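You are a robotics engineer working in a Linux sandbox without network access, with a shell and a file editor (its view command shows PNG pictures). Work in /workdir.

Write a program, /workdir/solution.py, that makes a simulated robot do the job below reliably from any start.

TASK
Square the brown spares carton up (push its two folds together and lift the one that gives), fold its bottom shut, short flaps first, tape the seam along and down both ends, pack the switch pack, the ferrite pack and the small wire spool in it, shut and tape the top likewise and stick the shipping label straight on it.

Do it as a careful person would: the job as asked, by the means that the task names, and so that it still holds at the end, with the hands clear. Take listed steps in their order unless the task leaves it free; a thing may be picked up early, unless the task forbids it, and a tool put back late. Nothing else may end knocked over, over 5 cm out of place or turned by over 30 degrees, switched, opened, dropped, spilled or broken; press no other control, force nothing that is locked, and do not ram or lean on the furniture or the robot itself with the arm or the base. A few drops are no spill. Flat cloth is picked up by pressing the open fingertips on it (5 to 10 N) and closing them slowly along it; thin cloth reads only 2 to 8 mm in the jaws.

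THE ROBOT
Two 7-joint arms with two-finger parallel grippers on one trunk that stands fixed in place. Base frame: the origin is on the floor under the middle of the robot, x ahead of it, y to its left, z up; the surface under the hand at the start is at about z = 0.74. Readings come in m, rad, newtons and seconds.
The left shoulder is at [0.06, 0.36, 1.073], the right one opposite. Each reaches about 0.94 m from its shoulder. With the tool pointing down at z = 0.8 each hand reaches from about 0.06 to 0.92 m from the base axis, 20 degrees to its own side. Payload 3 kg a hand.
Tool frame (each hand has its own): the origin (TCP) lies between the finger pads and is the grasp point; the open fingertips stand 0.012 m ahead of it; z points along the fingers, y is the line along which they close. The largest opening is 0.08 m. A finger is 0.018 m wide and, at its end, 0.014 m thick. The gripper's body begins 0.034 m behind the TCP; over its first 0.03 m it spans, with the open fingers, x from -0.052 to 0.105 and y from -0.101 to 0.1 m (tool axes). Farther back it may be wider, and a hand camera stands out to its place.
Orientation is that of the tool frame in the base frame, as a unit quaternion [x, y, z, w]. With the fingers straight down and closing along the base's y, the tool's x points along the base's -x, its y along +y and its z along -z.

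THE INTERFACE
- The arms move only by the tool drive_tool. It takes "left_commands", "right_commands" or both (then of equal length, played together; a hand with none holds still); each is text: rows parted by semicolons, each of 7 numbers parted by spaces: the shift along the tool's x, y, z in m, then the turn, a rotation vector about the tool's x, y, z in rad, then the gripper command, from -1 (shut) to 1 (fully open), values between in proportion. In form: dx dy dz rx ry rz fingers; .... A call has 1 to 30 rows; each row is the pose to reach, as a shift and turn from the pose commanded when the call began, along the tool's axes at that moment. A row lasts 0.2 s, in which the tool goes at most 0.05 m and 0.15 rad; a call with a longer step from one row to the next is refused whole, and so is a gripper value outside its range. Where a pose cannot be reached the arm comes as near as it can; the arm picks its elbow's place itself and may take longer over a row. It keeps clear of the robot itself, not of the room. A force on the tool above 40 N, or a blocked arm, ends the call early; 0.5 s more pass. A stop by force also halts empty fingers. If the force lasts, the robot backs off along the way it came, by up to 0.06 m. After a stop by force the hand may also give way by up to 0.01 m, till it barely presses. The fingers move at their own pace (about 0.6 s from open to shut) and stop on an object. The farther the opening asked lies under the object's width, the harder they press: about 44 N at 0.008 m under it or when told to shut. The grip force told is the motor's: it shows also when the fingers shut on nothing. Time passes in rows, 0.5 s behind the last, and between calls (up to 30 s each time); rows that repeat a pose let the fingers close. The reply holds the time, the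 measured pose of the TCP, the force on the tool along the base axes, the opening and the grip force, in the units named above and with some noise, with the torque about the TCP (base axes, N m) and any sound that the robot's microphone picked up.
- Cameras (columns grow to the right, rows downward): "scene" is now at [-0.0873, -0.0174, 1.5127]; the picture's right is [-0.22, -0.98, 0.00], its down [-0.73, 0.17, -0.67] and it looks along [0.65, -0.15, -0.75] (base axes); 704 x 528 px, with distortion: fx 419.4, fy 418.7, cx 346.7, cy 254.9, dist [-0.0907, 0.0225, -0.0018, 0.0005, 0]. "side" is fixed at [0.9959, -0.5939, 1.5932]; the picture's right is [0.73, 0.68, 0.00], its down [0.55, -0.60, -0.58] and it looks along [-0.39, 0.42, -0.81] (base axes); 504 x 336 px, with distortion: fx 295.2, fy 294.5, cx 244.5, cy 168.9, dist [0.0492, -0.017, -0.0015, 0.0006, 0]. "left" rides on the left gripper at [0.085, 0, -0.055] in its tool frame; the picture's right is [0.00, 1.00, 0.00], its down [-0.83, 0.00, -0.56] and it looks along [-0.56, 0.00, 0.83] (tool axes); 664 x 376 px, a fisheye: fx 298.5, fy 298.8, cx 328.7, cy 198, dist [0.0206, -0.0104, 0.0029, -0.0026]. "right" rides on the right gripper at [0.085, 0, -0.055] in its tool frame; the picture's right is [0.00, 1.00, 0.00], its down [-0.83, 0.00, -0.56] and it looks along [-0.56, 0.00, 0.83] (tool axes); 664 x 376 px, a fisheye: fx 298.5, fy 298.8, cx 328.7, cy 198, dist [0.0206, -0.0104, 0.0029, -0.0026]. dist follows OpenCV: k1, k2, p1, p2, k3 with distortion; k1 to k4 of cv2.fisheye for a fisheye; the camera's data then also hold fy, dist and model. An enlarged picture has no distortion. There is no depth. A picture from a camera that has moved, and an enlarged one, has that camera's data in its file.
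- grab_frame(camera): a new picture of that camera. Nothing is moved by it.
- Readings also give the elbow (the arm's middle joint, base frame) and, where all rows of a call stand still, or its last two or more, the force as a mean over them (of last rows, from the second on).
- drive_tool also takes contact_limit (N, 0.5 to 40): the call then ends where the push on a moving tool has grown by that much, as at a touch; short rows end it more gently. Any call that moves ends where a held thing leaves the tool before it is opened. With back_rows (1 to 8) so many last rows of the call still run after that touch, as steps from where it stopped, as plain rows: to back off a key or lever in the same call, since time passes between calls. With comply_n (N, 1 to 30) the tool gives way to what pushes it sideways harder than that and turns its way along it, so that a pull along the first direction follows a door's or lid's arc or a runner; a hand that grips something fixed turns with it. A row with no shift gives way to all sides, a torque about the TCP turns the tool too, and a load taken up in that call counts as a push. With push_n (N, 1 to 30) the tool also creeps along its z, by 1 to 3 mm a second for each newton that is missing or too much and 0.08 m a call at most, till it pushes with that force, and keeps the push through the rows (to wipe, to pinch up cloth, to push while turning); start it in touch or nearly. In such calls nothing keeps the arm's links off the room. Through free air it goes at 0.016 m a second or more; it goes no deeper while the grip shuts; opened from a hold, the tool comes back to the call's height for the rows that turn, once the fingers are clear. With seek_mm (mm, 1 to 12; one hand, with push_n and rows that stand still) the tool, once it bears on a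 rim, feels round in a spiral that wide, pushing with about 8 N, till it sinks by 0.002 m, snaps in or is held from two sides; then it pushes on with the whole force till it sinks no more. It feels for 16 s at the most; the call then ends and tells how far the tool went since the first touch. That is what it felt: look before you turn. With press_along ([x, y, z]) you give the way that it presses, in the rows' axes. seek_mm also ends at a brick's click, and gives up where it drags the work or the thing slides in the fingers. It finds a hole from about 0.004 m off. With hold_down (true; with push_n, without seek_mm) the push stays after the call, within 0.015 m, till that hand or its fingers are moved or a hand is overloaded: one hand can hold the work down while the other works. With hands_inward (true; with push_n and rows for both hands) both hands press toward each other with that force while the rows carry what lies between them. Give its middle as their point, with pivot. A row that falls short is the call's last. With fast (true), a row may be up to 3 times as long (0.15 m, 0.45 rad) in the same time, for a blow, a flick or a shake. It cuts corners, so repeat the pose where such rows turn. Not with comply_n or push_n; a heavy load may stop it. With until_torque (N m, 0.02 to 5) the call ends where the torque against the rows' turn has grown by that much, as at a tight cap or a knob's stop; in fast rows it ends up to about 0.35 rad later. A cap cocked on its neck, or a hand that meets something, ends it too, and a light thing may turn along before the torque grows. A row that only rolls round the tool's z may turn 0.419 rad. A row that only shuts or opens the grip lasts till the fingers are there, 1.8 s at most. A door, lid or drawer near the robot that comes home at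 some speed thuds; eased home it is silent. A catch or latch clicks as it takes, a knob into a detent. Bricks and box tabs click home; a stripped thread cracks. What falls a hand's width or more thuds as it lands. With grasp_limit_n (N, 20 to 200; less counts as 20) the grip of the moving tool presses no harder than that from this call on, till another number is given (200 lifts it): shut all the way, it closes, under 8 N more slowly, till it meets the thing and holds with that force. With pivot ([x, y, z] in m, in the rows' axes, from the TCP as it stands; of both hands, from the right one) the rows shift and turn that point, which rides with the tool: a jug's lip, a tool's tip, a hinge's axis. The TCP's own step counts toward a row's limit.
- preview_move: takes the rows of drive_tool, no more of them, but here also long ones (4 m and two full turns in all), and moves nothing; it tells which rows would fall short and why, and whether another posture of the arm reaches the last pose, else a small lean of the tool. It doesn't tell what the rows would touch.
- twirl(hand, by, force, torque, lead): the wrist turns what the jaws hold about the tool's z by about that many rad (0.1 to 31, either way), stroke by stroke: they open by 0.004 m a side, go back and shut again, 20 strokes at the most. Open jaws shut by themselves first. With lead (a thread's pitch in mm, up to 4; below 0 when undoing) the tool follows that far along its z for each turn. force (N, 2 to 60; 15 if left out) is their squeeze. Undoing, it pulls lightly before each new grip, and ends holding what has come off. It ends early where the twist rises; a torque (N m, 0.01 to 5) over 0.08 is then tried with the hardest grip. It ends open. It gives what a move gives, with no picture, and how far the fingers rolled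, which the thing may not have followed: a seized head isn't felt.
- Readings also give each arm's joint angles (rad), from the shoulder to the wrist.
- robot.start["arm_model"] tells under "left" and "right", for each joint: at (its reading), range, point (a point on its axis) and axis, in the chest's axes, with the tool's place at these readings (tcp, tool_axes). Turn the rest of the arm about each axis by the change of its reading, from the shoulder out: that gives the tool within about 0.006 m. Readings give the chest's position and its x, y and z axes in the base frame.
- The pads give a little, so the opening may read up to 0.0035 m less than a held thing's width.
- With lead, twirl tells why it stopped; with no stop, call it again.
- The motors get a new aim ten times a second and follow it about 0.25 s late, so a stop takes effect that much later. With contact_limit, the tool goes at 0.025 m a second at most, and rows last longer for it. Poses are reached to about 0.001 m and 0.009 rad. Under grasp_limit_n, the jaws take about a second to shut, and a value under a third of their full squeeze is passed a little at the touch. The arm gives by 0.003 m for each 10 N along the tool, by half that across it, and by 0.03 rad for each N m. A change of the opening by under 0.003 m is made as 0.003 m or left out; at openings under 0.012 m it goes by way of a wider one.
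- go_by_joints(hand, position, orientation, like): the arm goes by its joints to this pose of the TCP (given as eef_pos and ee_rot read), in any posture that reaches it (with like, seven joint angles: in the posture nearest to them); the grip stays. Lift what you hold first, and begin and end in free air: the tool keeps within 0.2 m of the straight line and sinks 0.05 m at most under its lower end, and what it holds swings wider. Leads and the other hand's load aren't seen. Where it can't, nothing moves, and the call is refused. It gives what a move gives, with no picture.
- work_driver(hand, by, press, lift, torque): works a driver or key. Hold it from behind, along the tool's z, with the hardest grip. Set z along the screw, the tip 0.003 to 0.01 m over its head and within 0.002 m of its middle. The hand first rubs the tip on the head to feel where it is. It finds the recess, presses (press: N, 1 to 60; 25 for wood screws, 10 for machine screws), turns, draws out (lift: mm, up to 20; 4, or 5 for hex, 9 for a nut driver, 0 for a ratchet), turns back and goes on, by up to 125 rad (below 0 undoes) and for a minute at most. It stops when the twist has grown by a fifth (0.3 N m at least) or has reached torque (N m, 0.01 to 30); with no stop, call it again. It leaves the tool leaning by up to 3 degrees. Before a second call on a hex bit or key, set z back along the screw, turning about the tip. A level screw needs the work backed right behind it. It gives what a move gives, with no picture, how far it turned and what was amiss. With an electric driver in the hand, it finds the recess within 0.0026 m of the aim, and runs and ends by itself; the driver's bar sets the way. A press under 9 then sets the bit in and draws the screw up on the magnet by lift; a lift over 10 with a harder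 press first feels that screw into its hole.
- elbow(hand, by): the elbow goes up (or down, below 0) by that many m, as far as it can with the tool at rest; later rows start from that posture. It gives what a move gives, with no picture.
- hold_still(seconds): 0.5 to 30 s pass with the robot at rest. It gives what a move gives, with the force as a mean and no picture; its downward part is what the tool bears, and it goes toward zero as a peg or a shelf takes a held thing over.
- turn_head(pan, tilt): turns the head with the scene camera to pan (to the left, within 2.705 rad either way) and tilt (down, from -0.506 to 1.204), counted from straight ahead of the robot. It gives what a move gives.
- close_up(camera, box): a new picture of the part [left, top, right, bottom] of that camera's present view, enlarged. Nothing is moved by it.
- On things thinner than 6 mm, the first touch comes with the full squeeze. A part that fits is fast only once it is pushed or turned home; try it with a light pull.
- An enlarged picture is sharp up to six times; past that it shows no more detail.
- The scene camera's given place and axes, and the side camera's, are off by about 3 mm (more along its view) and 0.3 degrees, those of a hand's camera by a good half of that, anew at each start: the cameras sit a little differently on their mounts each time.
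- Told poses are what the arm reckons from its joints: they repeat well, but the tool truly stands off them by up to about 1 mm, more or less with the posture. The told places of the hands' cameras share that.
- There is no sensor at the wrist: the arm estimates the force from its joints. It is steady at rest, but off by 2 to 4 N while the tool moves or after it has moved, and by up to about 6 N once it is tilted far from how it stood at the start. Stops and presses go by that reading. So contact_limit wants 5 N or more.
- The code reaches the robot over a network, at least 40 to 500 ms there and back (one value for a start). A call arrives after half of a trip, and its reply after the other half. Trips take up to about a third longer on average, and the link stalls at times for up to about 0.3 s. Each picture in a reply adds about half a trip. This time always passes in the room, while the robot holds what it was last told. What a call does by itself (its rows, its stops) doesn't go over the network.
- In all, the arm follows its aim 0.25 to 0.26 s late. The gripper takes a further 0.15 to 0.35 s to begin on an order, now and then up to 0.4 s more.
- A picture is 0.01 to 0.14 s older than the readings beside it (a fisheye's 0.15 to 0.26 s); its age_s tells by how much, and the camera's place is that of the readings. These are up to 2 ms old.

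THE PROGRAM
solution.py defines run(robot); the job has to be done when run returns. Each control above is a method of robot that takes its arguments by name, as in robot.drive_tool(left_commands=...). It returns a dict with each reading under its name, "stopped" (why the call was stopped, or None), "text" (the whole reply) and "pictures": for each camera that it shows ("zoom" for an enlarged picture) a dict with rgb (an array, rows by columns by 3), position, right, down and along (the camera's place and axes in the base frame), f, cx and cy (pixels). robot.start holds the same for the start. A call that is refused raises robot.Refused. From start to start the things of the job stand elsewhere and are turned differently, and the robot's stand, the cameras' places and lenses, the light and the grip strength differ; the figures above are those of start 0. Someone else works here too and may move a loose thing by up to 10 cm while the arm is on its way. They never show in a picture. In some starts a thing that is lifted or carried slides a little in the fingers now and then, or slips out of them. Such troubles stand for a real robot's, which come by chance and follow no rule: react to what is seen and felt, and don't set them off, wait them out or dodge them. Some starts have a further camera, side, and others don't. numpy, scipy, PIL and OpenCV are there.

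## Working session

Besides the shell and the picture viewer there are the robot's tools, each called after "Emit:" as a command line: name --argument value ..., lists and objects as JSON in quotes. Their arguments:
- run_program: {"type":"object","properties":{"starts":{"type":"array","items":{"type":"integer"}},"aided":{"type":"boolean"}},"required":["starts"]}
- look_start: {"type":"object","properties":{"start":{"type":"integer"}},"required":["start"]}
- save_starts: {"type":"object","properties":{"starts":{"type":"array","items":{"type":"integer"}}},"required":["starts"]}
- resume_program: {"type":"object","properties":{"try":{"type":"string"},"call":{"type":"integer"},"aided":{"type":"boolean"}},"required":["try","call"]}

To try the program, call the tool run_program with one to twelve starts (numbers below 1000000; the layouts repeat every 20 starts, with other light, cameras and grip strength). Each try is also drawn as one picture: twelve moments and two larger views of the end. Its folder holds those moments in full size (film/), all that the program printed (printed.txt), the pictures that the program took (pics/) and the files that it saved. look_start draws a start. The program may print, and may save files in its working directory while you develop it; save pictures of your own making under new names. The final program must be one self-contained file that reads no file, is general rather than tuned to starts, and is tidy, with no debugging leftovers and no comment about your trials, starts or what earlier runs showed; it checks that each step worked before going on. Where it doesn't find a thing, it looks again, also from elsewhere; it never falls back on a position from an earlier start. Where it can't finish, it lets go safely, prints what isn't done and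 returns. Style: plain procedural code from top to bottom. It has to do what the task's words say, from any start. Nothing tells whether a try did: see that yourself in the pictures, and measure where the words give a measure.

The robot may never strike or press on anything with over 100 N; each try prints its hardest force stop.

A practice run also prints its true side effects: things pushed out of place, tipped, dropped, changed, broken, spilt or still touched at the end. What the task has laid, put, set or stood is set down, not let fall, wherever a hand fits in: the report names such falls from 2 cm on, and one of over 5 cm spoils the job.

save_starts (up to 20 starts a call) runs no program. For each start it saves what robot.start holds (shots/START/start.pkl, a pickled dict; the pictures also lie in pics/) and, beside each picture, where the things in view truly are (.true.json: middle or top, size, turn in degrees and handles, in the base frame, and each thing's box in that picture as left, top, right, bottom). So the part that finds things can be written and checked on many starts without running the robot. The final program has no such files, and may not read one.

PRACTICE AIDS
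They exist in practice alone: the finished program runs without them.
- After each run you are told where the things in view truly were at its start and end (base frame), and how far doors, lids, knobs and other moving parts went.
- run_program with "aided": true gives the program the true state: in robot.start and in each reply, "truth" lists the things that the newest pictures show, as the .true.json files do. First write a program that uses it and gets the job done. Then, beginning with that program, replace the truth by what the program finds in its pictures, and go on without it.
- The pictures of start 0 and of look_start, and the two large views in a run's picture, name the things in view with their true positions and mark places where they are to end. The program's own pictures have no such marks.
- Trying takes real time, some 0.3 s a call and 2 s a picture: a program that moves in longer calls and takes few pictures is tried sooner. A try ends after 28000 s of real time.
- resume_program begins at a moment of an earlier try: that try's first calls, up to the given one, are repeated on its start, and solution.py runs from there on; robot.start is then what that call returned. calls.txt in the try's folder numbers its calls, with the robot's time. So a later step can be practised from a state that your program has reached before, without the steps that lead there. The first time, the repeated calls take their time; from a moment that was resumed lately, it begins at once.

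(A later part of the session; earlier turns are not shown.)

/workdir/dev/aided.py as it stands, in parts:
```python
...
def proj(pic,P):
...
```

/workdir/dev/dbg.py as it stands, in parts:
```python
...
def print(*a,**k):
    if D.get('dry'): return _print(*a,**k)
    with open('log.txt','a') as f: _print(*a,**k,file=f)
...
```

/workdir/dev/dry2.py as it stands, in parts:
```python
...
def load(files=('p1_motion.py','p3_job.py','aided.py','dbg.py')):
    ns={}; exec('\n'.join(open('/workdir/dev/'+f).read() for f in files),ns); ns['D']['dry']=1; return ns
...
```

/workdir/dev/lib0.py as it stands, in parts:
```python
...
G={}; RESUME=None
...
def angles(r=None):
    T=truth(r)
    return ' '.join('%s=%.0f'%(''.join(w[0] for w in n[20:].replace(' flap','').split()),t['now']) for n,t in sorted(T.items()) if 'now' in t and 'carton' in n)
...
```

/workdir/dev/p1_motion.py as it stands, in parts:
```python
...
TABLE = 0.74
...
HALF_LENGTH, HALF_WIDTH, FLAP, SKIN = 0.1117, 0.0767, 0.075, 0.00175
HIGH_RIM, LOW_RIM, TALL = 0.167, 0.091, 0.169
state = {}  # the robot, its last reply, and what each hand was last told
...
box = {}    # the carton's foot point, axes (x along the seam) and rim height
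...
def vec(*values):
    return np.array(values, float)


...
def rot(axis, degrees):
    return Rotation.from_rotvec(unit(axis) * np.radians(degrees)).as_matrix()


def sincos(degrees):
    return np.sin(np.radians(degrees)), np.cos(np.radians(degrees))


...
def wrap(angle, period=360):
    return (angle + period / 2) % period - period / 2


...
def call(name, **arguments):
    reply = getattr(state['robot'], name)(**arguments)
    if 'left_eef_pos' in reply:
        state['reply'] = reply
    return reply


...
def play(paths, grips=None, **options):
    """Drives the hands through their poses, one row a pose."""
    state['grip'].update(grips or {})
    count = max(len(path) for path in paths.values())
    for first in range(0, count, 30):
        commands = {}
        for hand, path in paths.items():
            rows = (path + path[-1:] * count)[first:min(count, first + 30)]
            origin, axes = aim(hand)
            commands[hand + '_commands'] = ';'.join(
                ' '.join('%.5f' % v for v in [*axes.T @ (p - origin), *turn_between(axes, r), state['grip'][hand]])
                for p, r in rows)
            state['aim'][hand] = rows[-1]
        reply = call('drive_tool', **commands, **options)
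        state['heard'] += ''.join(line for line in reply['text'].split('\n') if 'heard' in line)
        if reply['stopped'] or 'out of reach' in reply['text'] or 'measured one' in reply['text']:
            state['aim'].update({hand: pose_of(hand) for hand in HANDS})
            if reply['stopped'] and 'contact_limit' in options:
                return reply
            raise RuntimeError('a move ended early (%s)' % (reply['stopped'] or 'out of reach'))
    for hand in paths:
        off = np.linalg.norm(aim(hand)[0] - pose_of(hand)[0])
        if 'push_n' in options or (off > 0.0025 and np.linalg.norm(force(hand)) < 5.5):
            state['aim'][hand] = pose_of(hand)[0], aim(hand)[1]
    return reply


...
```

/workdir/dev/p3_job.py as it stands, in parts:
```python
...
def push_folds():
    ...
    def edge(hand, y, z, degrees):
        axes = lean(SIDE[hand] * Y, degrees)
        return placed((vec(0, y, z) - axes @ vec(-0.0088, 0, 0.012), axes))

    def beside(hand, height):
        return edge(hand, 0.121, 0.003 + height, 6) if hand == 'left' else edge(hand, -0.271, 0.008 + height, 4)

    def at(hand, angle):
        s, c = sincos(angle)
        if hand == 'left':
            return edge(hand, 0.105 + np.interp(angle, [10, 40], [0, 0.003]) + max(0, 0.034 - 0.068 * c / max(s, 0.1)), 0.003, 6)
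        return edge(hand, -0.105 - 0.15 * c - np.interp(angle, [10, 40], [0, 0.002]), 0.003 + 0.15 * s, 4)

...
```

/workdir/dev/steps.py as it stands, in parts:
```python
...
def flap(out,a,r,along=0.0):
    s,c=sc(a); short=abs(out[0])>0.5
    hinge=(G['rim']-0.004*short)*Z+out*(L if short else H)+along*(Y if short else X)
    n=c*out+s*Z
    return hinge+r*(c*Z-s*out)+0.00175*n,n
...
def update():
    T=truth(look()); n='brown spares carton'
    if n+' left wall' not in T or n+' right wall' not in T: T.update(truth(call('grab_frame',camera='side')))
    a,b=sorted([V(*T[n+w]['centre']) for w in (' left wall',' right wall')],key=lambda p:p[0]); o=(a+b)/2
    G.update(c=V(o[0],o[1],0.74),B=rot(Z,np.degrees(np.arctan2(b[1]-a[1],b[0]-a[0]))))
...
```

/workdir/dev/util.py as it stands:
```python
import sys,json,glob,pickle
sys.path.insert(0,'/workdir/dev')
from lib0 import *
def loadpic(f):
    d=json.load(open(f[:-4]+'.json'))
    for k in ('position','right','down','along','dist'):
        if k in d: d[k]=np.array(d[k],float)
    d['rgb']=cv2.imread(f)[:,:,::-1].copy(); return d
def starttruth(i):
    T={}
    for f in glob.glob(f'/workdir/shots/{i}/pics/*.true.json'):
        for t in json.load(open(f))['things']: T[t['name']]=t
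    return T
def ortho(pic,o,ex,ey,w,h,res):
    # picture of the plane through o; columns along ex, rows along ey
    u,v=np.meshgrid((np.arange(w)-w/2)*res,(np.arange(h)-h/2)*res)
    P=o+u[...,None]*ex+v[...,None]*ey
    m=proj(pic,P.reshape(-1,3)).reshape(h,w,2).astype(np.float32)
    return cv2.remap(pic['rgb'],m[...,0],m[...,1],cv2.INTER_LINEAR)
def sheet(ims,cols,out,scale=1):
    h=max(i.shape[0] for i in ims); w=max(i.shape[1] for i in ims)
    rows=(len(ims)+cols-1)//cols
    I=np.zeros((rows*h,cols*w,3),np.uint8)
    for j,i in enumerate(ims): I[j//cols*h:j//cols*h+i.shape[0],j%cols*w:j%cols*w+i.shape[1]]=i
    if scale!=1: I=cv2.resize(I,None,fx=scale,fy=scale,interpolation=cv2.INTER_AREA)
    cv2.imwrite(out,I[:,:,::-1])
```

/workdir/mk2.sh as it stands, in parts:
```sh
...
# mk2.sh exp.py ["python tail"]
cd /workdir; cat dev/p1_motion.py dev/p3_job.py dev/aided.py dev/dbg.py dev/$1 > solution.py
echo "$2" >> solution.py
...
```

```bash
cd /workdir/dev; python3 - <<'E'
s=open('p1_motion.py').read()
s=s.replace("""        commands = {}
        for hand, path in paths.items():
            rows = (path + path[-1:] * count)[first:min(count, first + 30)]
""","""        commands, ends = {}, {}
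        for hand, path in paths.items():
            rows = (path + path[-1:] * count)[first:min(count, first + 30)]
""").replace("""            state['aim'][hand] = rows[-1]
        reply = call('drive_tool', **commands, **options)
""","""            ends[hand] = rows[-1]
        reply = call('drive_tool', **commands, **options)
        state['aim'].update(ends)
""")
open('p1_motion.py','w').write(s)
s=open('p3_job.py').read()
s=s.replace("edge(hand, 0.121, 0.003 + height, 6)","edge(hand, 0.121, 0.004 + height, 6)").replace("max(s, 0.1)), 0.003, 6)","max(s, 0.1)), 0.004, 6)")
open('p3_job.py','w').write(s)
E
cat > t12.py <<'E'
from util import *
np.set_printoptions(precision=2,suppress=True,linewidth=200)
def col(p,P):
    m=proj(p,P).astype(np.float32); ok=(m[:,0]>2)&(m[:,0]<p['rgb'].shape[1]-2)&(m[:,1]>2)&(m[:,1]<p['rgb'].shape[0]-2)&((P-p['position'])@p['along']>0)
    if ok.mean()<0.3: return None
    return np.median(cv2.remap(p['rgb'],m[None,ok,0],m[None,ok,1],1)[0],0)
g=np.array([(a,b,0) for a in np.linspace(-1,1,9) for b in np.linspace(-1,1,9)])
for cam in ('scene','left'):
  R={}
  for i in range(20):
    T=starttruth(i); p=loadpic(f'/workdir/shots/{i}/pics/000_{cam}.png'); c=np.array(T['brown spares carton']['centre'])
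    tab=col(p,c+g*[0.17,0.5,0]); R.setdefault('table',[]).append(tab if tab is not None else np.nan*Z)
    if tab is None: continue
    def add(n,P):
        v=col(p,P)
        if v is not None: l=np.log(v+4)-np.log(tab+4); R.setdefault(n,[]).append([l.mean(),l[0]-l[2],l[1]-(l[0]+l[2])/2])
    add('carton',c+g*[0.08,0.08,0]+[0,-0.05,0.005])
    for n in ('switch pack','ferrite pack','shipping label'): add(n,np.array(T[n]['centre'])+g*0.015+[0,0,0.016*('pack' in n)])
    s=np.array(T['small wire spool']['centre']); add('flange',s+np.array([(np.cos(a)*.019,np.sin(a)*.019,.016) for a in range(12)])); add('spool hub',s+g*0.002+[0,0,0.016])
    if 'red tape gun' in T:
        t=T['red tape gun']; G=rot(Z,t['yaw']); o=np.array(t['centre']); add('handle',o+(g*[0.04,0.005,0]+[-0.09,-0.017,0.017])@G.T); add('hub',o+(g*0.02+[0.037,0.009,0.029])@G.T)
        add('roll',o+(np.array([(np.cos(a)*.046,np.sin(a)*.046,.024) for a in range(12)])+[0.037,0.009,0])@G.T)
  for n,v in R.items(): print(cam,'%-15s'%n,len(v),*np.nanpercentile(v,[0,15,50,85,100],axis=0).T)
E
python3 t12.py; python3 -c "
import json
for c in ('left','scene'): print(json.load(open('/workdir/shots/3/pics/000_%s.json'%c)))
for t in json.load(open('/workdir/shots/8/pics/000_left.true.json'))['things']+json.load(open('/workdir/shots/0/pics/000_scene.true.json'))['things']:
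    if 'carton' not in t['name']: print(t)"
```

```text
scene table           20 [ 88.    96.   107.5  115.45 120.  ] [ 93.    94.   110.   120.15 124.  ] [ 79.    83.    98.   109.05 119.  ]
scene carton          20 [0.   0.02 0.06 0.09 0.13] [0.33 0.4  0.47 0.51 0.53] [-0.09 -0.05 -0.02  0.01  0.02]
scene switch pack     20 [0.47 0.54 0.59 0.62 0.64] [-0.18 -0.07 -0.01  0.01  0.05] [-0.13 -0.1  -0.07 -0.03 -0.02]
scene ferrite pack    20 [0.03 0.11 0.15 0.19 0.24] [-0.88 -0.73 -0.65 -0.55 -0.48] [-0.15 -0.12 -0.09 -0.06 -0.04]
scene shipping label  20 [0.62 0.65 0.69 0.73 0.78] [-0.17 -0.09 -0.03  0.01  0.04] [-0.13 -0.1  -0.07 -0.04 -0.02]
scene flange          20 [0.26 0.32 0.37 0.4  0.46] [-0.13 -0.09 -0.03  0.01  0.05] [-0.19 -0.11 -0.07 -0.03 -0.02]
scene spool hub       20 [-0.52 -0.26 -0.06  0.28  0.4 ] [-0.19  0.1   0.26  0.66  0.81] [-0.55 -0.44 -0.3  -0.14 -0.07]
scene handle          6 [-0.21 -0.21 -0.16 -0.05 -0.02] [0.25 0.51 0.72 0.89 0.92] [-0.53 -0.52 -0.51 -0.31 -0.23]
scene hub             6 [-0.29 -0.29 -0.26 -0.2  -0.12] [0.69 0.84 0.94 0.98 0.98] [-0.55 -0.53 -0.51 -0.47 -0.45]
scene roll            6 [-0.35 -0.19 -0.1  -0.05 -0.02] [0.61 0.75 0.87 0.98 1.1 ] [-0.09 -0.08  0.    0.02  0.04]
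left table           20 [ 85.    91.35 108.25 122.75 141.  ] [ 94.    95.5  111.75 127.52 146.5 ] [ 80.    86.55  98.75 112.1  136.  ]
left carton          20 [0.   0.02 0.07 0.11 0.13] [0.36 0.37 0.46 0.54 0.59] [-0.09 -0.07 -0.04  0.01  0.02]
left switch pack     15 [0.51 0.55 0.62 0.67 0.68] [-0.14 -0.1  -0.03  0.05  0.09] [-0.14 -0.12 -0.07 -0.02 -0.02]
left ferrite pack    19 [0.04 0.05 0.12 0.2  0.22] [-0.81 -0.75 -0.67 -0.61 -0.59] [-0.16 -0.14 -0.09 -0.06 -0.05]
left shipping label  20 [0.6  0.66 0.71 0.78 0.89] [-0.15 -0.11 -0.04  0.04  0.07] [-0.15 -0.11 -0.08 -0.04 -0.02]
left flange          18 [0.31 0.36 0.41 0.47 0.49] [-0.15 -0.13 -0.05  0.02  0.06] [-0.13 -0.12 -0.08 -0.03 -0.02]
left spool hub       18 [-0.44 -0.34 -0.23 -0.16 -0.11] [0.48 0.59 0.73 0.9  0.96] [-0.63 -0.58 -0.56 -0.49 -0.47]
left hub             3 [-0.26 -0.23 -0.17 -0.14 -0.12] [0.7  0.73 0.79 0.89 0.94] [-0.48 -0.46 -0.43 -0.4  -0.39]
left roll            3 [-0.19 -0.15 -0.05  0.03  0.07] [0.7  0.7  0.72 0.82 0.86] [-0.18 -0.14 -0.05  0.    0.03]
{'position': [0.5418, 0.1541, 1.0797], 'right': [-0.001, 1.0, 0.0013], 'down': [0.8268, 0.0, 0.5626], 'along': [0.5626, 0.0017, -0.8268], 'f': 298.5, 'cx': 328.7, 'cy': 198.0, 'fy': 298.8, 'dist': [0.0206, -0.0104, 0.0029, -0.0026], 'model': 'fisheye', 'age_s': 0.226}
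{'position': [-0.0924, -0.0117, 1.5041], 'right': [-0.1604, -0.9871, 0.0], 'down': [-0.8044, 0.1307, -0.5796], 'along': [0.5721, -0.0929, -0.8149], 'f': 343.2, 'cx': 346.7, 'cy': 254.9, 'fy': 342.7, 'dist': [-0.0907, 0.0225, -0.0018, 0.0005, 0], 'model': 'radial', 'age_s': 0.137}
{'name': 'switch pack', 'centre': [0.337, 0.142, 0.757], 'size': [0.1, 0.052, 0.034], 'yaw': -177.0, 'tilt': 0, 'foot_top_z': [0.74, 0.774], 'box': [148, -95, 250, 6]}
{'name': 'ferrite pack', 'centre': [0.47, 0.241, 0.756], 'size': [0.09, 0.05, 0.032], 'yaw': -9.0, 'tilt': 0, 'foot_top_z': [0.74, 0.772], 'box': [262, 8, 314, 89]}
{'name': 'small wire spool', 'centre': [0.416, 0.338, 0.756], 'size': [0.054, 0.054, 0.032], 'yaw': 71.0, 'tilt': 0, 'foot_top_z': [0.74, 0.772], 'box': [345, -20, 397, 28]}
{'name': 'shipping label', 'centre': [0.593, 0.261, 0.815], 'size': [0.07, 0.1, 0.0], 'yaw': -102.0, 'tilt': 0, 'foot_top_z': [0.814, 0.816], 'box': [271, 112, 343, 197]}
{'name': 'label feeder', 'centre': [0.625, 0.255, 0.777], 'size': [0.12, 0.118, 0.075], 'yaw': -102.0, 'tilt': 0, 'foot_top_z': [0.74, 0.815], 'box': [252, 115, 357, 222]}
{'name': 'switch pack', 'centre': [0.493, -0.01, 0.757], 'size': [0.1, 0.052, 0.034], 'yaw': -102.0, 'tilt': 0, 'foot_top_z': [0.74, 0.774], 'box': [261, 279, 310, 306]}
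{'name': 'ferrite pack', 'centre': [0.602, -0.035, 0.756], 'size': [0.09, 0.05, 0.032], 'yaw': -157.0, 'tilt': 0, 'foot_top_z': [0.74, 0.772], 'box': [272, 236, 310, 276]}
{'name': 'small wire spool', 'centre': [0.588, 0.104, 0.756], 'size': [0.054, 0.054, 0.032], 'yaw': 76.0, 'tilt': 0, 'foot_top_z': [0.74, 0.772], 'box': [221, 257, 246, 282]}
{'name': 'shipping label', 'centre': [0.716, 0.101, 0.815], 'size': [0.07, 0.1, 0.0], 'yaw': -89.0, 'tilt': 0, 'foot_top_z': [0.814, 0.816], 'box': [212, 199, 243, 231]}
{'name': 'label feeder', 'centre': [0.749, 0.102, 0.777], 'size': [0.12, 0.118, 0.075], 'yaw': -89.0, 'tilt': 0, 'foot_top_z': [0.74, 0.815], 'box': [202, 188, 257, 244]}
{'name': 'red tape gun', 'centre': [0.62, -0.642, 0.769], 'size': [0.307, 0.125, 0.058], 'yaw': 10.0, 'tilt': 0, 'foot_top_z': [0.74, 0.798], 'handles': [[0.531, -0.675, 0.769]], 'box': [483, 164, 565, 250]}
```

```bash
cd /workdir/dev; cat > p2_vision.py <<'E'


# ---------------------------------------------------------------- seeing
#
# A thing is a set of slabs (a centre and three half edges each) that follow from its values: x, y, turn, and
# for the carton its shear and flap angles. It is found by laying its outline on the colour edges in pictures.

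BROWN, RED, BLUE, WHITE = vec(1, 0, -1), vec(0.7, -1.4, 0.7), vec(-1, 0, 1), vec(0.4, 0.4, 0.4)


def pictures_of(*cameras):
    pictures = [dict(call('grab_frame', camera=camera)['pictures'][camera], name=camera) for camera in cameras]
    for picture in pictures:
        picture['log'] = np.log(cv2.GaussianBlur(picture['rgb'].astype(np.float32), (0, 0), 0.7) + 8)
    return pictures


def tint_at(picture, colour, points):
    """How strongly the picture shows the colour at the points; NaN where it does not show them."""
    x, y, z = np.moveaxis((points - picture['position']) @ np.array([picture[k] for k in ('right', 'down', 'along')]).T, -1, 0)
    off = np.hypot(x, y) + 1e-9
    angle, k = np.arctan2(off, z), picture['dist']
    if picture['model'] == 'fisheye':
        scale = angle * np.polyval([*k[::-1], 1], angle ** 2) / off
        x, y, shown = x * scale, y * scale, angle < 1.08
    else:
        x, y, shown = x / z, y / z, angle < 1
        r2 = x * x + y * y
        scale = np.polyval([k[4], k[1], k[0], 1], r2)
        x, y = x * scale + 2 * k[2] * x * y + k[3] * (r2 + 2 * x * x), y * scale + k[2] * (r2 + 2 * y * y) + 2 * k[3] * x * y
    columns, rows = np.where(shown, picture['cx'] + picture['f'] * x, -9), picture['cy'] + picture['fy'] * y
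    return cv2.remap(picture['log'] @ np.float32(colour), np.float32(columns), np.float32(rows), cv2.INTER_LINEAR, borderValue=np.nan)


def block(centre, size, turn=0):
    return [centre, *(rot(Z, turn) * size / 2).T]


def disc(centre, radius, height):
    return [block(centre, vec(2 * radius * 0.99, 2 * radius * 0.2, height), turn) for turn in np.arange(0, 180, 22.5)]


def on_table(slabs, values):
    slabs = np.array(slabs) @ rot(Z, values[2]).T
    slabs[:, 0] += (values[0], values[1], TABLE)
    return slabs


def carton_slabs(shear, upper, lower):
    """The carton about the middle of its walls; upper holds the angles of the near, far, left and right flap."""
    s, c = sincos(shear)
    slabs = []
    for (across, along, out, half), angle in zip([(-0.11 * X, 0.075 * vec(c, s, 0), vec(-s, c, 0), 0.042),
                                                  (0.11 * X, 0.075 * vec(c, s, 0), vec(s, -c, 0), 0.042),
                                                  (0.075 * vec(c, s, 0), 0.11 * X, Y, 0.0455),
                                                  (-0.075 * vec(c, s, 0), 0.11 * X, -Y, 0.0455)], upper):
        middle = across + SKIN * out
        slabs.append([middle, along, SKIN * out, half * Z])
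        for end, (sf, cf) in ((Z, sincos(angle)), (-Z, sincos(lower))):
            tip = (cf * end - sf * out) * FLAP / 2
            slabs.append([middle + half * end + tip, along * 0.985, SKIN * (cf * out + sf * end), tip])
    return np.array(slabs)


def lying_carton(values):
    s, c = sincos(values[3])
    slabs = carton_slabs(values[3], [0] * 4, 0) @ np.array([-Y, Z, -X])
    slabs[:, 0] += (0, -0.075 * c, 0.075 * s + 2 * SKIN)
    return on_table(slabs, values)


def standing_carton(values):
    slabs = carton_slabs(values[3], values[4:], 0 if box['rim'] == HIGH_RIM else 90)
    slabs[:, 0, 2] += box['rim'] - 0.0455
    return on_table(slabs, values)


def rigid(slabs):
    return lambda values: on_table(slabs, values)


THINGS = {'switch pack': (rigid([block(0.017 * Z, vec(0.1, 0.052, 0.034))]), WHITE),
          'ferrite pack': (rigid([block(0.016 * Z, vec(0.09, 0.05, 0.032))]), BLUE),
          'small wire spool': (rigid(disc(0.031 * Z, 0.027, 0.002)), WHITE),
          'shipping label': (rigid([block(0.075 * Z, vec(0.1, 0.07, 0.001))]), WHITE),
          'tape gun': (rigid([block(vec(-0.0875, -0.017, 0.029), vec(0.131, 0.022, 0.034))] + disc(vec(0.037, 0.009, 0.053), 0.037, 0.002)), RED)}


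def edge_marks(slabs):
    """Places along all edges: the slab's number, the edge's axis, and the shares of the slab's four vectors."""
    marks = []
    for number, axis in itertools.product(range(len(slabs)), range(3)):
        count = int(np.linalg.norm(slabs[number, 1 + axis]) / 0.004)
        for share, a, b in itertools.product((2 * np.arange(count) + 1) / max(count, 1) - 1, (-1, 1), (-1, 1)):
            marks.append((number, axis, 1, *np.roll((share, a, b), axis)))
    marks = np.array(marks)
    return marks[:, 0].astype(int), marks[:, 1].astype(int), marks[:, 2:]


def marked(slabs, marks):
    return np.einsum('ij,ijk->ik', marks[2], slabs[marks[0]])


def covered(slabs, eye, points):
    """Whether the lines of sight through the points meet a slab."""
    inverse = np.linalg.inv(slabs[:, 1:])
    origin, ray = (eye - slabs[:, :1]) @ inverse, (points - eye) @ inverse + 1e-12
    a, b = (-1 - origin) / ray, (1 - origin) / ray
    return (np.minimum(a, b).max(2) < np.maximum(a, b).min(2)).any(0)


def outline(slabs, marks, eye):
    """The marks that lie on the thing's outline as seen from the eye: their numbers, places and outward normals."""
    points = marked(slabs, marks)
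    normals = np.cross(slabs[marks[0], 1 + marks[1]], points - eye)
    normals /= np.linalg.norm(normals, axis=1, keepdims=True) + 1e-12
    sides = sum(covered(slabs, eye, points + step * normals) * -np.sign(step) for step in (-0.005, -0.0008, 0.0008, 0.007))
    chosen = np.flatnonzero(abs(sides) == 2)
    return chosen, points[chosen], normals[chosen] * np.sign(sides[chosen, None])


def search(shape, colour, pictures, guess, span, turns=(0,), step=0.008):
    """The values at which the outline matches best, within span (x, y) of the guess and at the given turns."""
    shifts = np.array([(x, y, 0) for x in np.arange(-span[0], span[0] + 1e-6, step) for y in np.arange(-span[1], span[1] + 1e-6, step)])
    marks, best = edge_marks(shape(guess)), (-np.inf, guess)
    for turn in turns:
        values, score = guess + turn * np.eye(len(guess))[2], 0
        for picture in pictures:
            _, points, normals = (a[::1 + len(a) // 60] for a in outline(shape(values), marks, picture['position']))
            inner, outer = (tint_at(picture, colour, points + side * 0.8 * step * normals + shifts[:, None]) for side in (-1, 1))
            score = score + np.nan_to_num(np.clip(inner - outer, -0.1, 0.3), nan=0.05).mean(1)
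        if score.max() > best[0]:
            best = score.max(), values + np.r_[shifts[score.argmax(), :2], np.zeros(len(guess) - 2)]
    return best[1]


def fit(shape, colour, pictures, guess, spread):
    """Refines the values and the cameras' small offsets; also gives the share of the outline that is matched."""
    marks, count = edge_marks(shape(guess)), len(guess)
    doubt = np.r_[spread, np.repeat([0.006 if p['name'] == 'scene' else 0.0018 for p in pictures], 3)]
    state_of_fit = np.zeros(len(doubt))
    for span in (0.02, 0.014, 0.009, 0.006, 0.004, 0.004):
        values, offsets = guess + (state_of_fit * doubt)[:count], (state_of_fit * doubt)[count:].reshape(-1, 3)
        slabs, rows, misses, shown = shape(values), [], [], 0
        slopes = np.stack([marked(shape(values + 0.01 * d) - slabs, marks) * 100 for d in np.diag(spread)], 1)
        for number, (picture, offset) in enumerate(zip(pictures, offsets)):
            chosen, points, normals = outline(slabs, marks, picture['position'])
            if not len(chosen):
                continue
            steps = np.linspace(-span, span, 41)
            across = (points + offset)[:, None] + steps[:, None] * normals[:, None]
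            width = max(span / 6, 0.003 if picture['name'] == 'scene' else 0.001) * normals[:, None]
            drop = tint_at(picture, colour, across - width) - tint_at(picture, colour, across + width)
            shown += np.isfinite(drop[:, 20]).sum()
            drop = np.nan_to_num(drop)
            peak = (np.minimum(drop, 0.35) + 0.2 * drop - 0.1 * (steps / span) ** 2).argmax(1)
            good = (drop[np.arange(len(peak)), peak] > 0.15) & (abs(peak - 20) < 20)
            row = np.zeros((len(peak), len(doubt)))
            row[:, :count] = np.einsum('ijk,ik->ij', slopes[chosen], normals)
            row[:, count + 3 * number:count + 3 * number + 3] = normals * doubt[count + 3 * number]
            rows.append(row[good])
            misses.append(steps[peak[good]])
        if not rows:
            return guess, 0.0
        rows, misses, change = np.vstack(rows), np.concatenate(misses), 0 * state_of_fit
        for tolerance in span * vec(1, 0.5, 0.3, 0.25, 0.25):
            weighted = rows.T / (1 + ((misses - rows @ change) / tolerance) ** 2) ** 2 / 0.003 ** 2
            change = np.linalg.solve(weighted @ rows + np.eye(len(doubt)), weighted @ misses - state_of_fit)
        state_of_fit = state_of_fit + change
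    return guess + (state_of_fit * doubt)[:count], (abs(misses - rows @ change) < 0.002).sum() / max(shown, 20)
E
cat > vutil.py <<'E'
import sys,json,time,pickle,glob,numpy as np,cv2
from util import loadpic,starttruth,sheet,proj
exec(open('/workdir/dev/p1_motion.py').read()+open('/workdir/dev/p2_vision.py').read())
np.set_printoptions(precision=4,suppress=True,linewidth=170)
def lp(f):
    p=loadpic(f); p['name']=f[:-4].split('_')[-1]; p['log']=np.log(cv2.GaussianBlur(p['rgb'].astype(np.float32),(0,0),0.7)+8); return p
def draw(p,slabs,crop=True,size=300):
    im=p['rgb'].copy(); _,P,n=outline(slabs,edge_marks(slabs),p['position']); m=proj(p,P); k=1
    if crop:
        H,W=im.shape[:2]; lo=np.clip(m.min(0)-15,0,[W-20,H-20]).astype(int); hi=np.clip(m.max(0)+15,lo+20,[W,H]).astype(int); k=size/(hi-lo).max(); im=cv2.resize(im[lo[1]:hi[1],lo[0]:hi[0]],None,fx=k,fy=k,interpolation=cv2.INTER_CUBIC); m=(m-lo+0.5)*k-0.5
    for u,v in m: cv2.circle(im,(int(round(u)),int(round(v))),1,(0,255,0),-1)
    return im
E
cat > t13.py <<'E'
from vutil import *
E={}
for i in range(20):
    T=starttruth(i); P=[lp(f'/workdir/shots/{i}/pics/000_scene.png')]; t0=time.time(); s='%2d'%i
    v=search(lying_carton,BROWN,P,vec(0.57,-0.17,0,2),(0.24,0.3),range(-30,31,6),0.012); v,q=fit(lying_carton,BROWN,P,v,vec(.02,.02,5,.01)); c=T['brown spares carton']
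    s+=' cart %4.0f %4.0f %4.1f q%.2f'%(*(v[:2]-c['centre'][:2])*1000,v[2]-c['yaw']-90,q); o=v
    for n,g,sp,turns,tn,dy,per in (('tape gun',(0.04,-0.38),(0.16,0.2),range(-40,41,8),'red tape gun',0,360),('switch pack',(0,0.25),(0.2,0.25),range(0,180,15),0,0,180),('ferrite pack',(0,0.25),(0.2,0.25),range(0,180,15),0,0,180),('small wire spool',(0,0.25),(0.2,0.25),(0,),0,0,1e-3),('shipping label',(0.1,0.33),(0.15,0.2),range(-45,46,15),0,90,180)):
        sh,col=THINGS[n]; v=search(sh,col,P,vec(o[0]+g[0],o[1]+g[1],0),sp,turns); v,q=fit(sh,col,P,v,vec(.02,.02,10)); t=T.get(tn or n)
        s+=' | %s '%n[:3]+('%4.0f %4.0f %4.1f q%.2f'%(*(v[:2]-t['centre'][:2])*1000,wrap(v[2]-t['yaw']-dy,per),q) if t else '  (%.2f %.2f)   q%.2f'%(v[0],v[1],q))
    print(s,'%.1fs'%(time.time()-t0),flush=True)
E
OMP_NUM_THREADS=1 python3 t13.py
```

```text
 0 cart   -3    1 -0.5 q0.91 | tap    4   -3 -1.0 q0.70 | swi    1    1  0.3 q1.00 | fer    3    1  0.2 q1.00 | sma   -0    1 -0.0 q1.00 | shi   -3    2 -0.1 q0.81 1.0s
 1 cart    6   -4 -0.4 q0.96 | tap   11   -6 -1.5 q0.78 | swi    9   -4  0.4 q0.91 | fer   11   -4  0.2 q0.93 | sma    6   -5  0.0 q1.00 | shi    3   -5 -0.1 q0.70 0.9s
 2 cart   -3    7 -0.9 q0.92 | tap   -5    9 -1.7 q0.78 | swi   -1    7 -1.3 q0.93 | fer    1    8  1.7 q0.90 | sma   -1    6 -0.0 q1.00 | shi   -3    6  0.4 q0.86 1.0s
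 3 cart   -2   -5  0.0 q1.00 | tap    2   -9 -0.7 q0.81 | swi    2   -6 -0.8 q0.70 | fer    3   -6 -2.5 q0.93 | sma   -0   -6 -0.0 q1.00 | shi   -4   -7 -1.5 q0.96 1.0s
 4 cart   -1    0 -0.7 q0.91 | tap   (0.64 -0.48)   q0.79 | swi    1   -1 -1.3 q0.96 | fer    1    0 -1.3 q1.00 | sma   -1   -1 -0.0 q1.00 | shi   -6   -2 -1.3 q0.89 1.0s
 5 cart    2    5  0.6 q0.98 | tap   (0.68 -0.60)   q0.79 | swi    3    4 -0.5 q0.84 | fer    5    4 -0.8 q0.93 | sma    0    4  0.0 q1.00 | shi   -2    5  0.1 q0.94 0.9s
 6 cart   -6    2 -1.5 q0.74 | tap   (0.60 -0.61)   q0.81 | swi   -0    2 -0.4 q1.00 | fer    2    3 -0.9 q0.89 | sma   -1    2 -0.0 q1.00 | shi   -6    1  0.2 q0.84 1.0s
 7 cart   -9    0 -0.5 q1.00 | tap  -12    2  0.1 q0.83 | swi  -10   -2 -0.4 q0.98 | fer  -13   -2  0.4 q1.00 | sma  -14   -3 -0.0 q1.00 | shi  -19   -4  0.9 q1.00 0.9s
 8 cart   -3   11 -0.1 q0.98 | tap   (0.48 -0.41)   q0.74 | swi   -5   10  0.6 q1.00 | fer   -4   10  0.4 q1.00 | sma   -7    9 -0.0 q1.00 | shi  -11   10  0.2 q0.99 1.0s
 9 cart    0   -1 -0.5 q0.97 | tap   (0.60 -0.51)   q0.80 | swi    5   -1  0.7 q1.00 | fer    3   -1 -0.5 q1.00 | sma    3   -0  0.0 q1.00 | shi   -3   -2 -0.2 q0.93 0.9s
10 cart   -4    2 -0.9 q0.95 | tap   (0.75 -0.58)   q0.78 | swi  301  151 -86.6 q0.66 | fer   -2    3  1.7 q1.00 | sma   -5    2 -0.0 q1.00 | shi   -5    3 -1.1 q0.86 1.0s
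11 cart    2   -1 -0.8 q0.98 | tap   (0.58 -0.61)   q0.83 | swi    8   -1 -0.4 q1.00 | fer   11    1 -1.0 q0.90 | sma    8   -0  0.0 q1.00 | shi    7    1  0.2 q0.72 1.0s
12 cart   -5   -1 -0.4 q0.93 | tap   (0.69 -0.53)   q0.71 | swi   -5   -0  0.1 q0.95 | fer   -2    1  0.5 q0.88 | sma   -6   -1  0.0 q1.00 | shi   -8   -1  1.2 q0.88 1.0s
13 cart   -1    9 -0.3 q0.99 | tap   (0.63 -0.45)   q0.78 | swi   -1    8 -0.4 q1.00 | fer    3   11  2.1 q0.86 | sma   -3    7  0.0 q1.00 | shi   -6    8 -0.3 q0.91 0.9s
14 cart   -0    9  0.2 q0.92 | tap    3    8 -0.3 q0.79 | swi    3    8 -0.3 q0.91 | fer    3    9  0.3 q0.96 | sma    1   10  0.0 q1.00 | shi   -3   11 -1.5 q0.84 1.0s
15 cart   -5    4 -0.5 q0.97 | tap   (0.61 -0.42)   q0.81 | swi   -1    4  0.1 q0.98 | fer   -0    4 -0.4 q1.00 | sma   -3    3 -0.0 q1.00 | shi   -6    2 -1.2 q0.78 1.0s
16 cart    3    7 -0.7 q0.97 | tap   (0.56 -0.44)   q0.73 | swi    8    8 -0.0 q1.00 | fer    9    8  0.5 q1.00 | sma    6    7 -0.0 q1.00 | shi    6    8  1.5 q0.80 1.0s
17 cart   -4    2 -0.4 q0.93 | tap   (0.64 -0.54)   q0.78 | swi   -2    1 -0.7 q1.00 | fer   -2    2 -0.5 q1.00 | sma   -4   -0  0.0 q1.00 | shi   -9   -0 -0.7 q0.99 0.9s
18 cart    4   -1 -0.0 q0.94 | tap   (0.68 -0.65)   q0.68 | swi    6   -2  0.1 q0.93 | fer    8   -2 -1.4 q0.88 | sma    3   -3  0.0 q1.00 | shi   -3   -2 -0.7 q0.85 1.0s
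19 cart   -0    0 -0.1 q1.00 | tap   (0.51 -0.57)   q0.78 | swi    4    0 -0.7 q1.00 | fer    3   -1 -1.4 q1.00 | sma    2   -2 -0.0 q1.00 | shi   -3   -3 -0.9 q0.97 1.0s
```

```bash
cd /workdir/dev
cat > t14.py <<'E'
from vutil import *
def dist(P,t,size=None,off=0):
    l=(P-vec(*t['centre']))@rot(Z,t['yaw']); s=vec(*(size or t['size'])[:2])/2
    if 'spool' in t['name']: return (np.linalg.norm(l[:,:2],axis=1)-0.027).min()
    d=abs(l[:,:2]-(0,off))-s; return (np.linalg.norm(np.maximum(d,0),axis=1)+np.minimum(d.max(1),0)).min()
g=np.array([(a,b,0) for a in np.linspace(-1,1,5) for b in np.linspace(-1,1,21)])
for i in range(20):
    T=starttruth(i); s='%2d'%i; L=T['shipping label']; names=['switch pack','ferrite pack','small wire spool']
    for k,n in enumerate(names):
        t=T[n]; R=rot(Z,t['yaw'] if k<2 else L['yaw']+90); c=vec(*t['centre'])
        F=c+(g*[0.009,0.047,0])@R.T; B=c+(g*[0.02,0.1,0])@R.T
        s+=' | %s fing %s body %4.0f'%(n[:3],' '.join('%4.0f'%(1000*dist(F,T[m])) for m in names[k+1:]),1000*min(dist(B,L),dist(B,L,(0.12,0.118),0.033)))
    print(s, ' label',np.round(L['centre'][:2],2),L['yaw']+90)
E
python3 t14.py
```

```text
 0 | swi fing   14   97 body  105 | fer fing   65 body   79 | sma fing  body   58  label [0.72 0.1 ] 1.0
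 1 | swi fing   56   99 body   77 | fer fing  167 body    1 | sma fing  body   97  label [0.6  0.09] 3.0
 2 | swi fing   10   64 body   68 | fer fing  102 body   -8 | sma fing  body  144  label [0.79 0.18] 0.0
 3 | swi fing   53  129 body  210 | fer fing   72 body  107 | sma fing  body   70  label [0.59 0.16] 7.0
 4 | swi fing   72   80 body  195 | fer fing   59 body   73 | sma fing  body  123  label [0.73 0.26] 2.0
 5 | swi fing   58  148 body  136 | fer fing   71 body   38 | sma fing  body   53  label [0.74 0.19] -1.0
 6 | swi fing   58   96 body   99 | fer fing   57 body  -14 | sma fing  body  111  label [0.74 0.15] 0.0
 7 | swi fing   52  126 body  101 | fer fing   87 body  -30 | sma fing  body   85  label [0.68 0.27] 22.0
 8 | swi fing   85  138 body  185 | fer fing   45 body   47 | sma fing  body  119  label [0.59 0.26] -12.0
 9 | swi fing   42   74 body   57 | fer fing   88 body  -25 | sma fing  body   89  label [0.66 0.18] 6.0
10 | swi fing   48  166 body  159 | fer fing   81 body   -5 | sma fing  body   60  label [0.78 0.14] -24.0
11 | swi fing   46  133 body  175 | fer fing   62 body   14 | sma fing  body   75  label [0.64 0.17] 8.0
12 | swi fing   71   78 body  154 | fer fing   75 body   -2 | sma fing  body   80  label [0.77 0.24] -7.0
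13 | swi fing   15   71 body   64 | fer fing   93 body   43 | sma fing  body  137  label [0.74 0.25] 6.0
14 | swi fing   62   55 body  161 | fer fing  138 body   63 | sma fing  body  122  label [0.73 0.26] 1.0
15 | swi fing   22  119 body  116 | fer fing  115 body   49 | sma fing  body   91  label [0.7  0.28] 2.0
16 | swi fing   30   72 body   42 | fer fing   97 body   51 | sma fing  body   83  label [0.6  0.29] -5.0
17 | swi fing    7  108 body  116 | fer fing   63 body   67 | sma fing  body  105  label [0.72 0.24] -8.0
18 | swi fing   31   90 body  134 | fer fing   34 body   61 | sma fing  body   94  label [0.74 0.1 ] 0.0
19 | swi fing   42  129 body  120 | fer fing  148 body   61 | sma fing  body   60  label [0.57 0.18] 6.0
```

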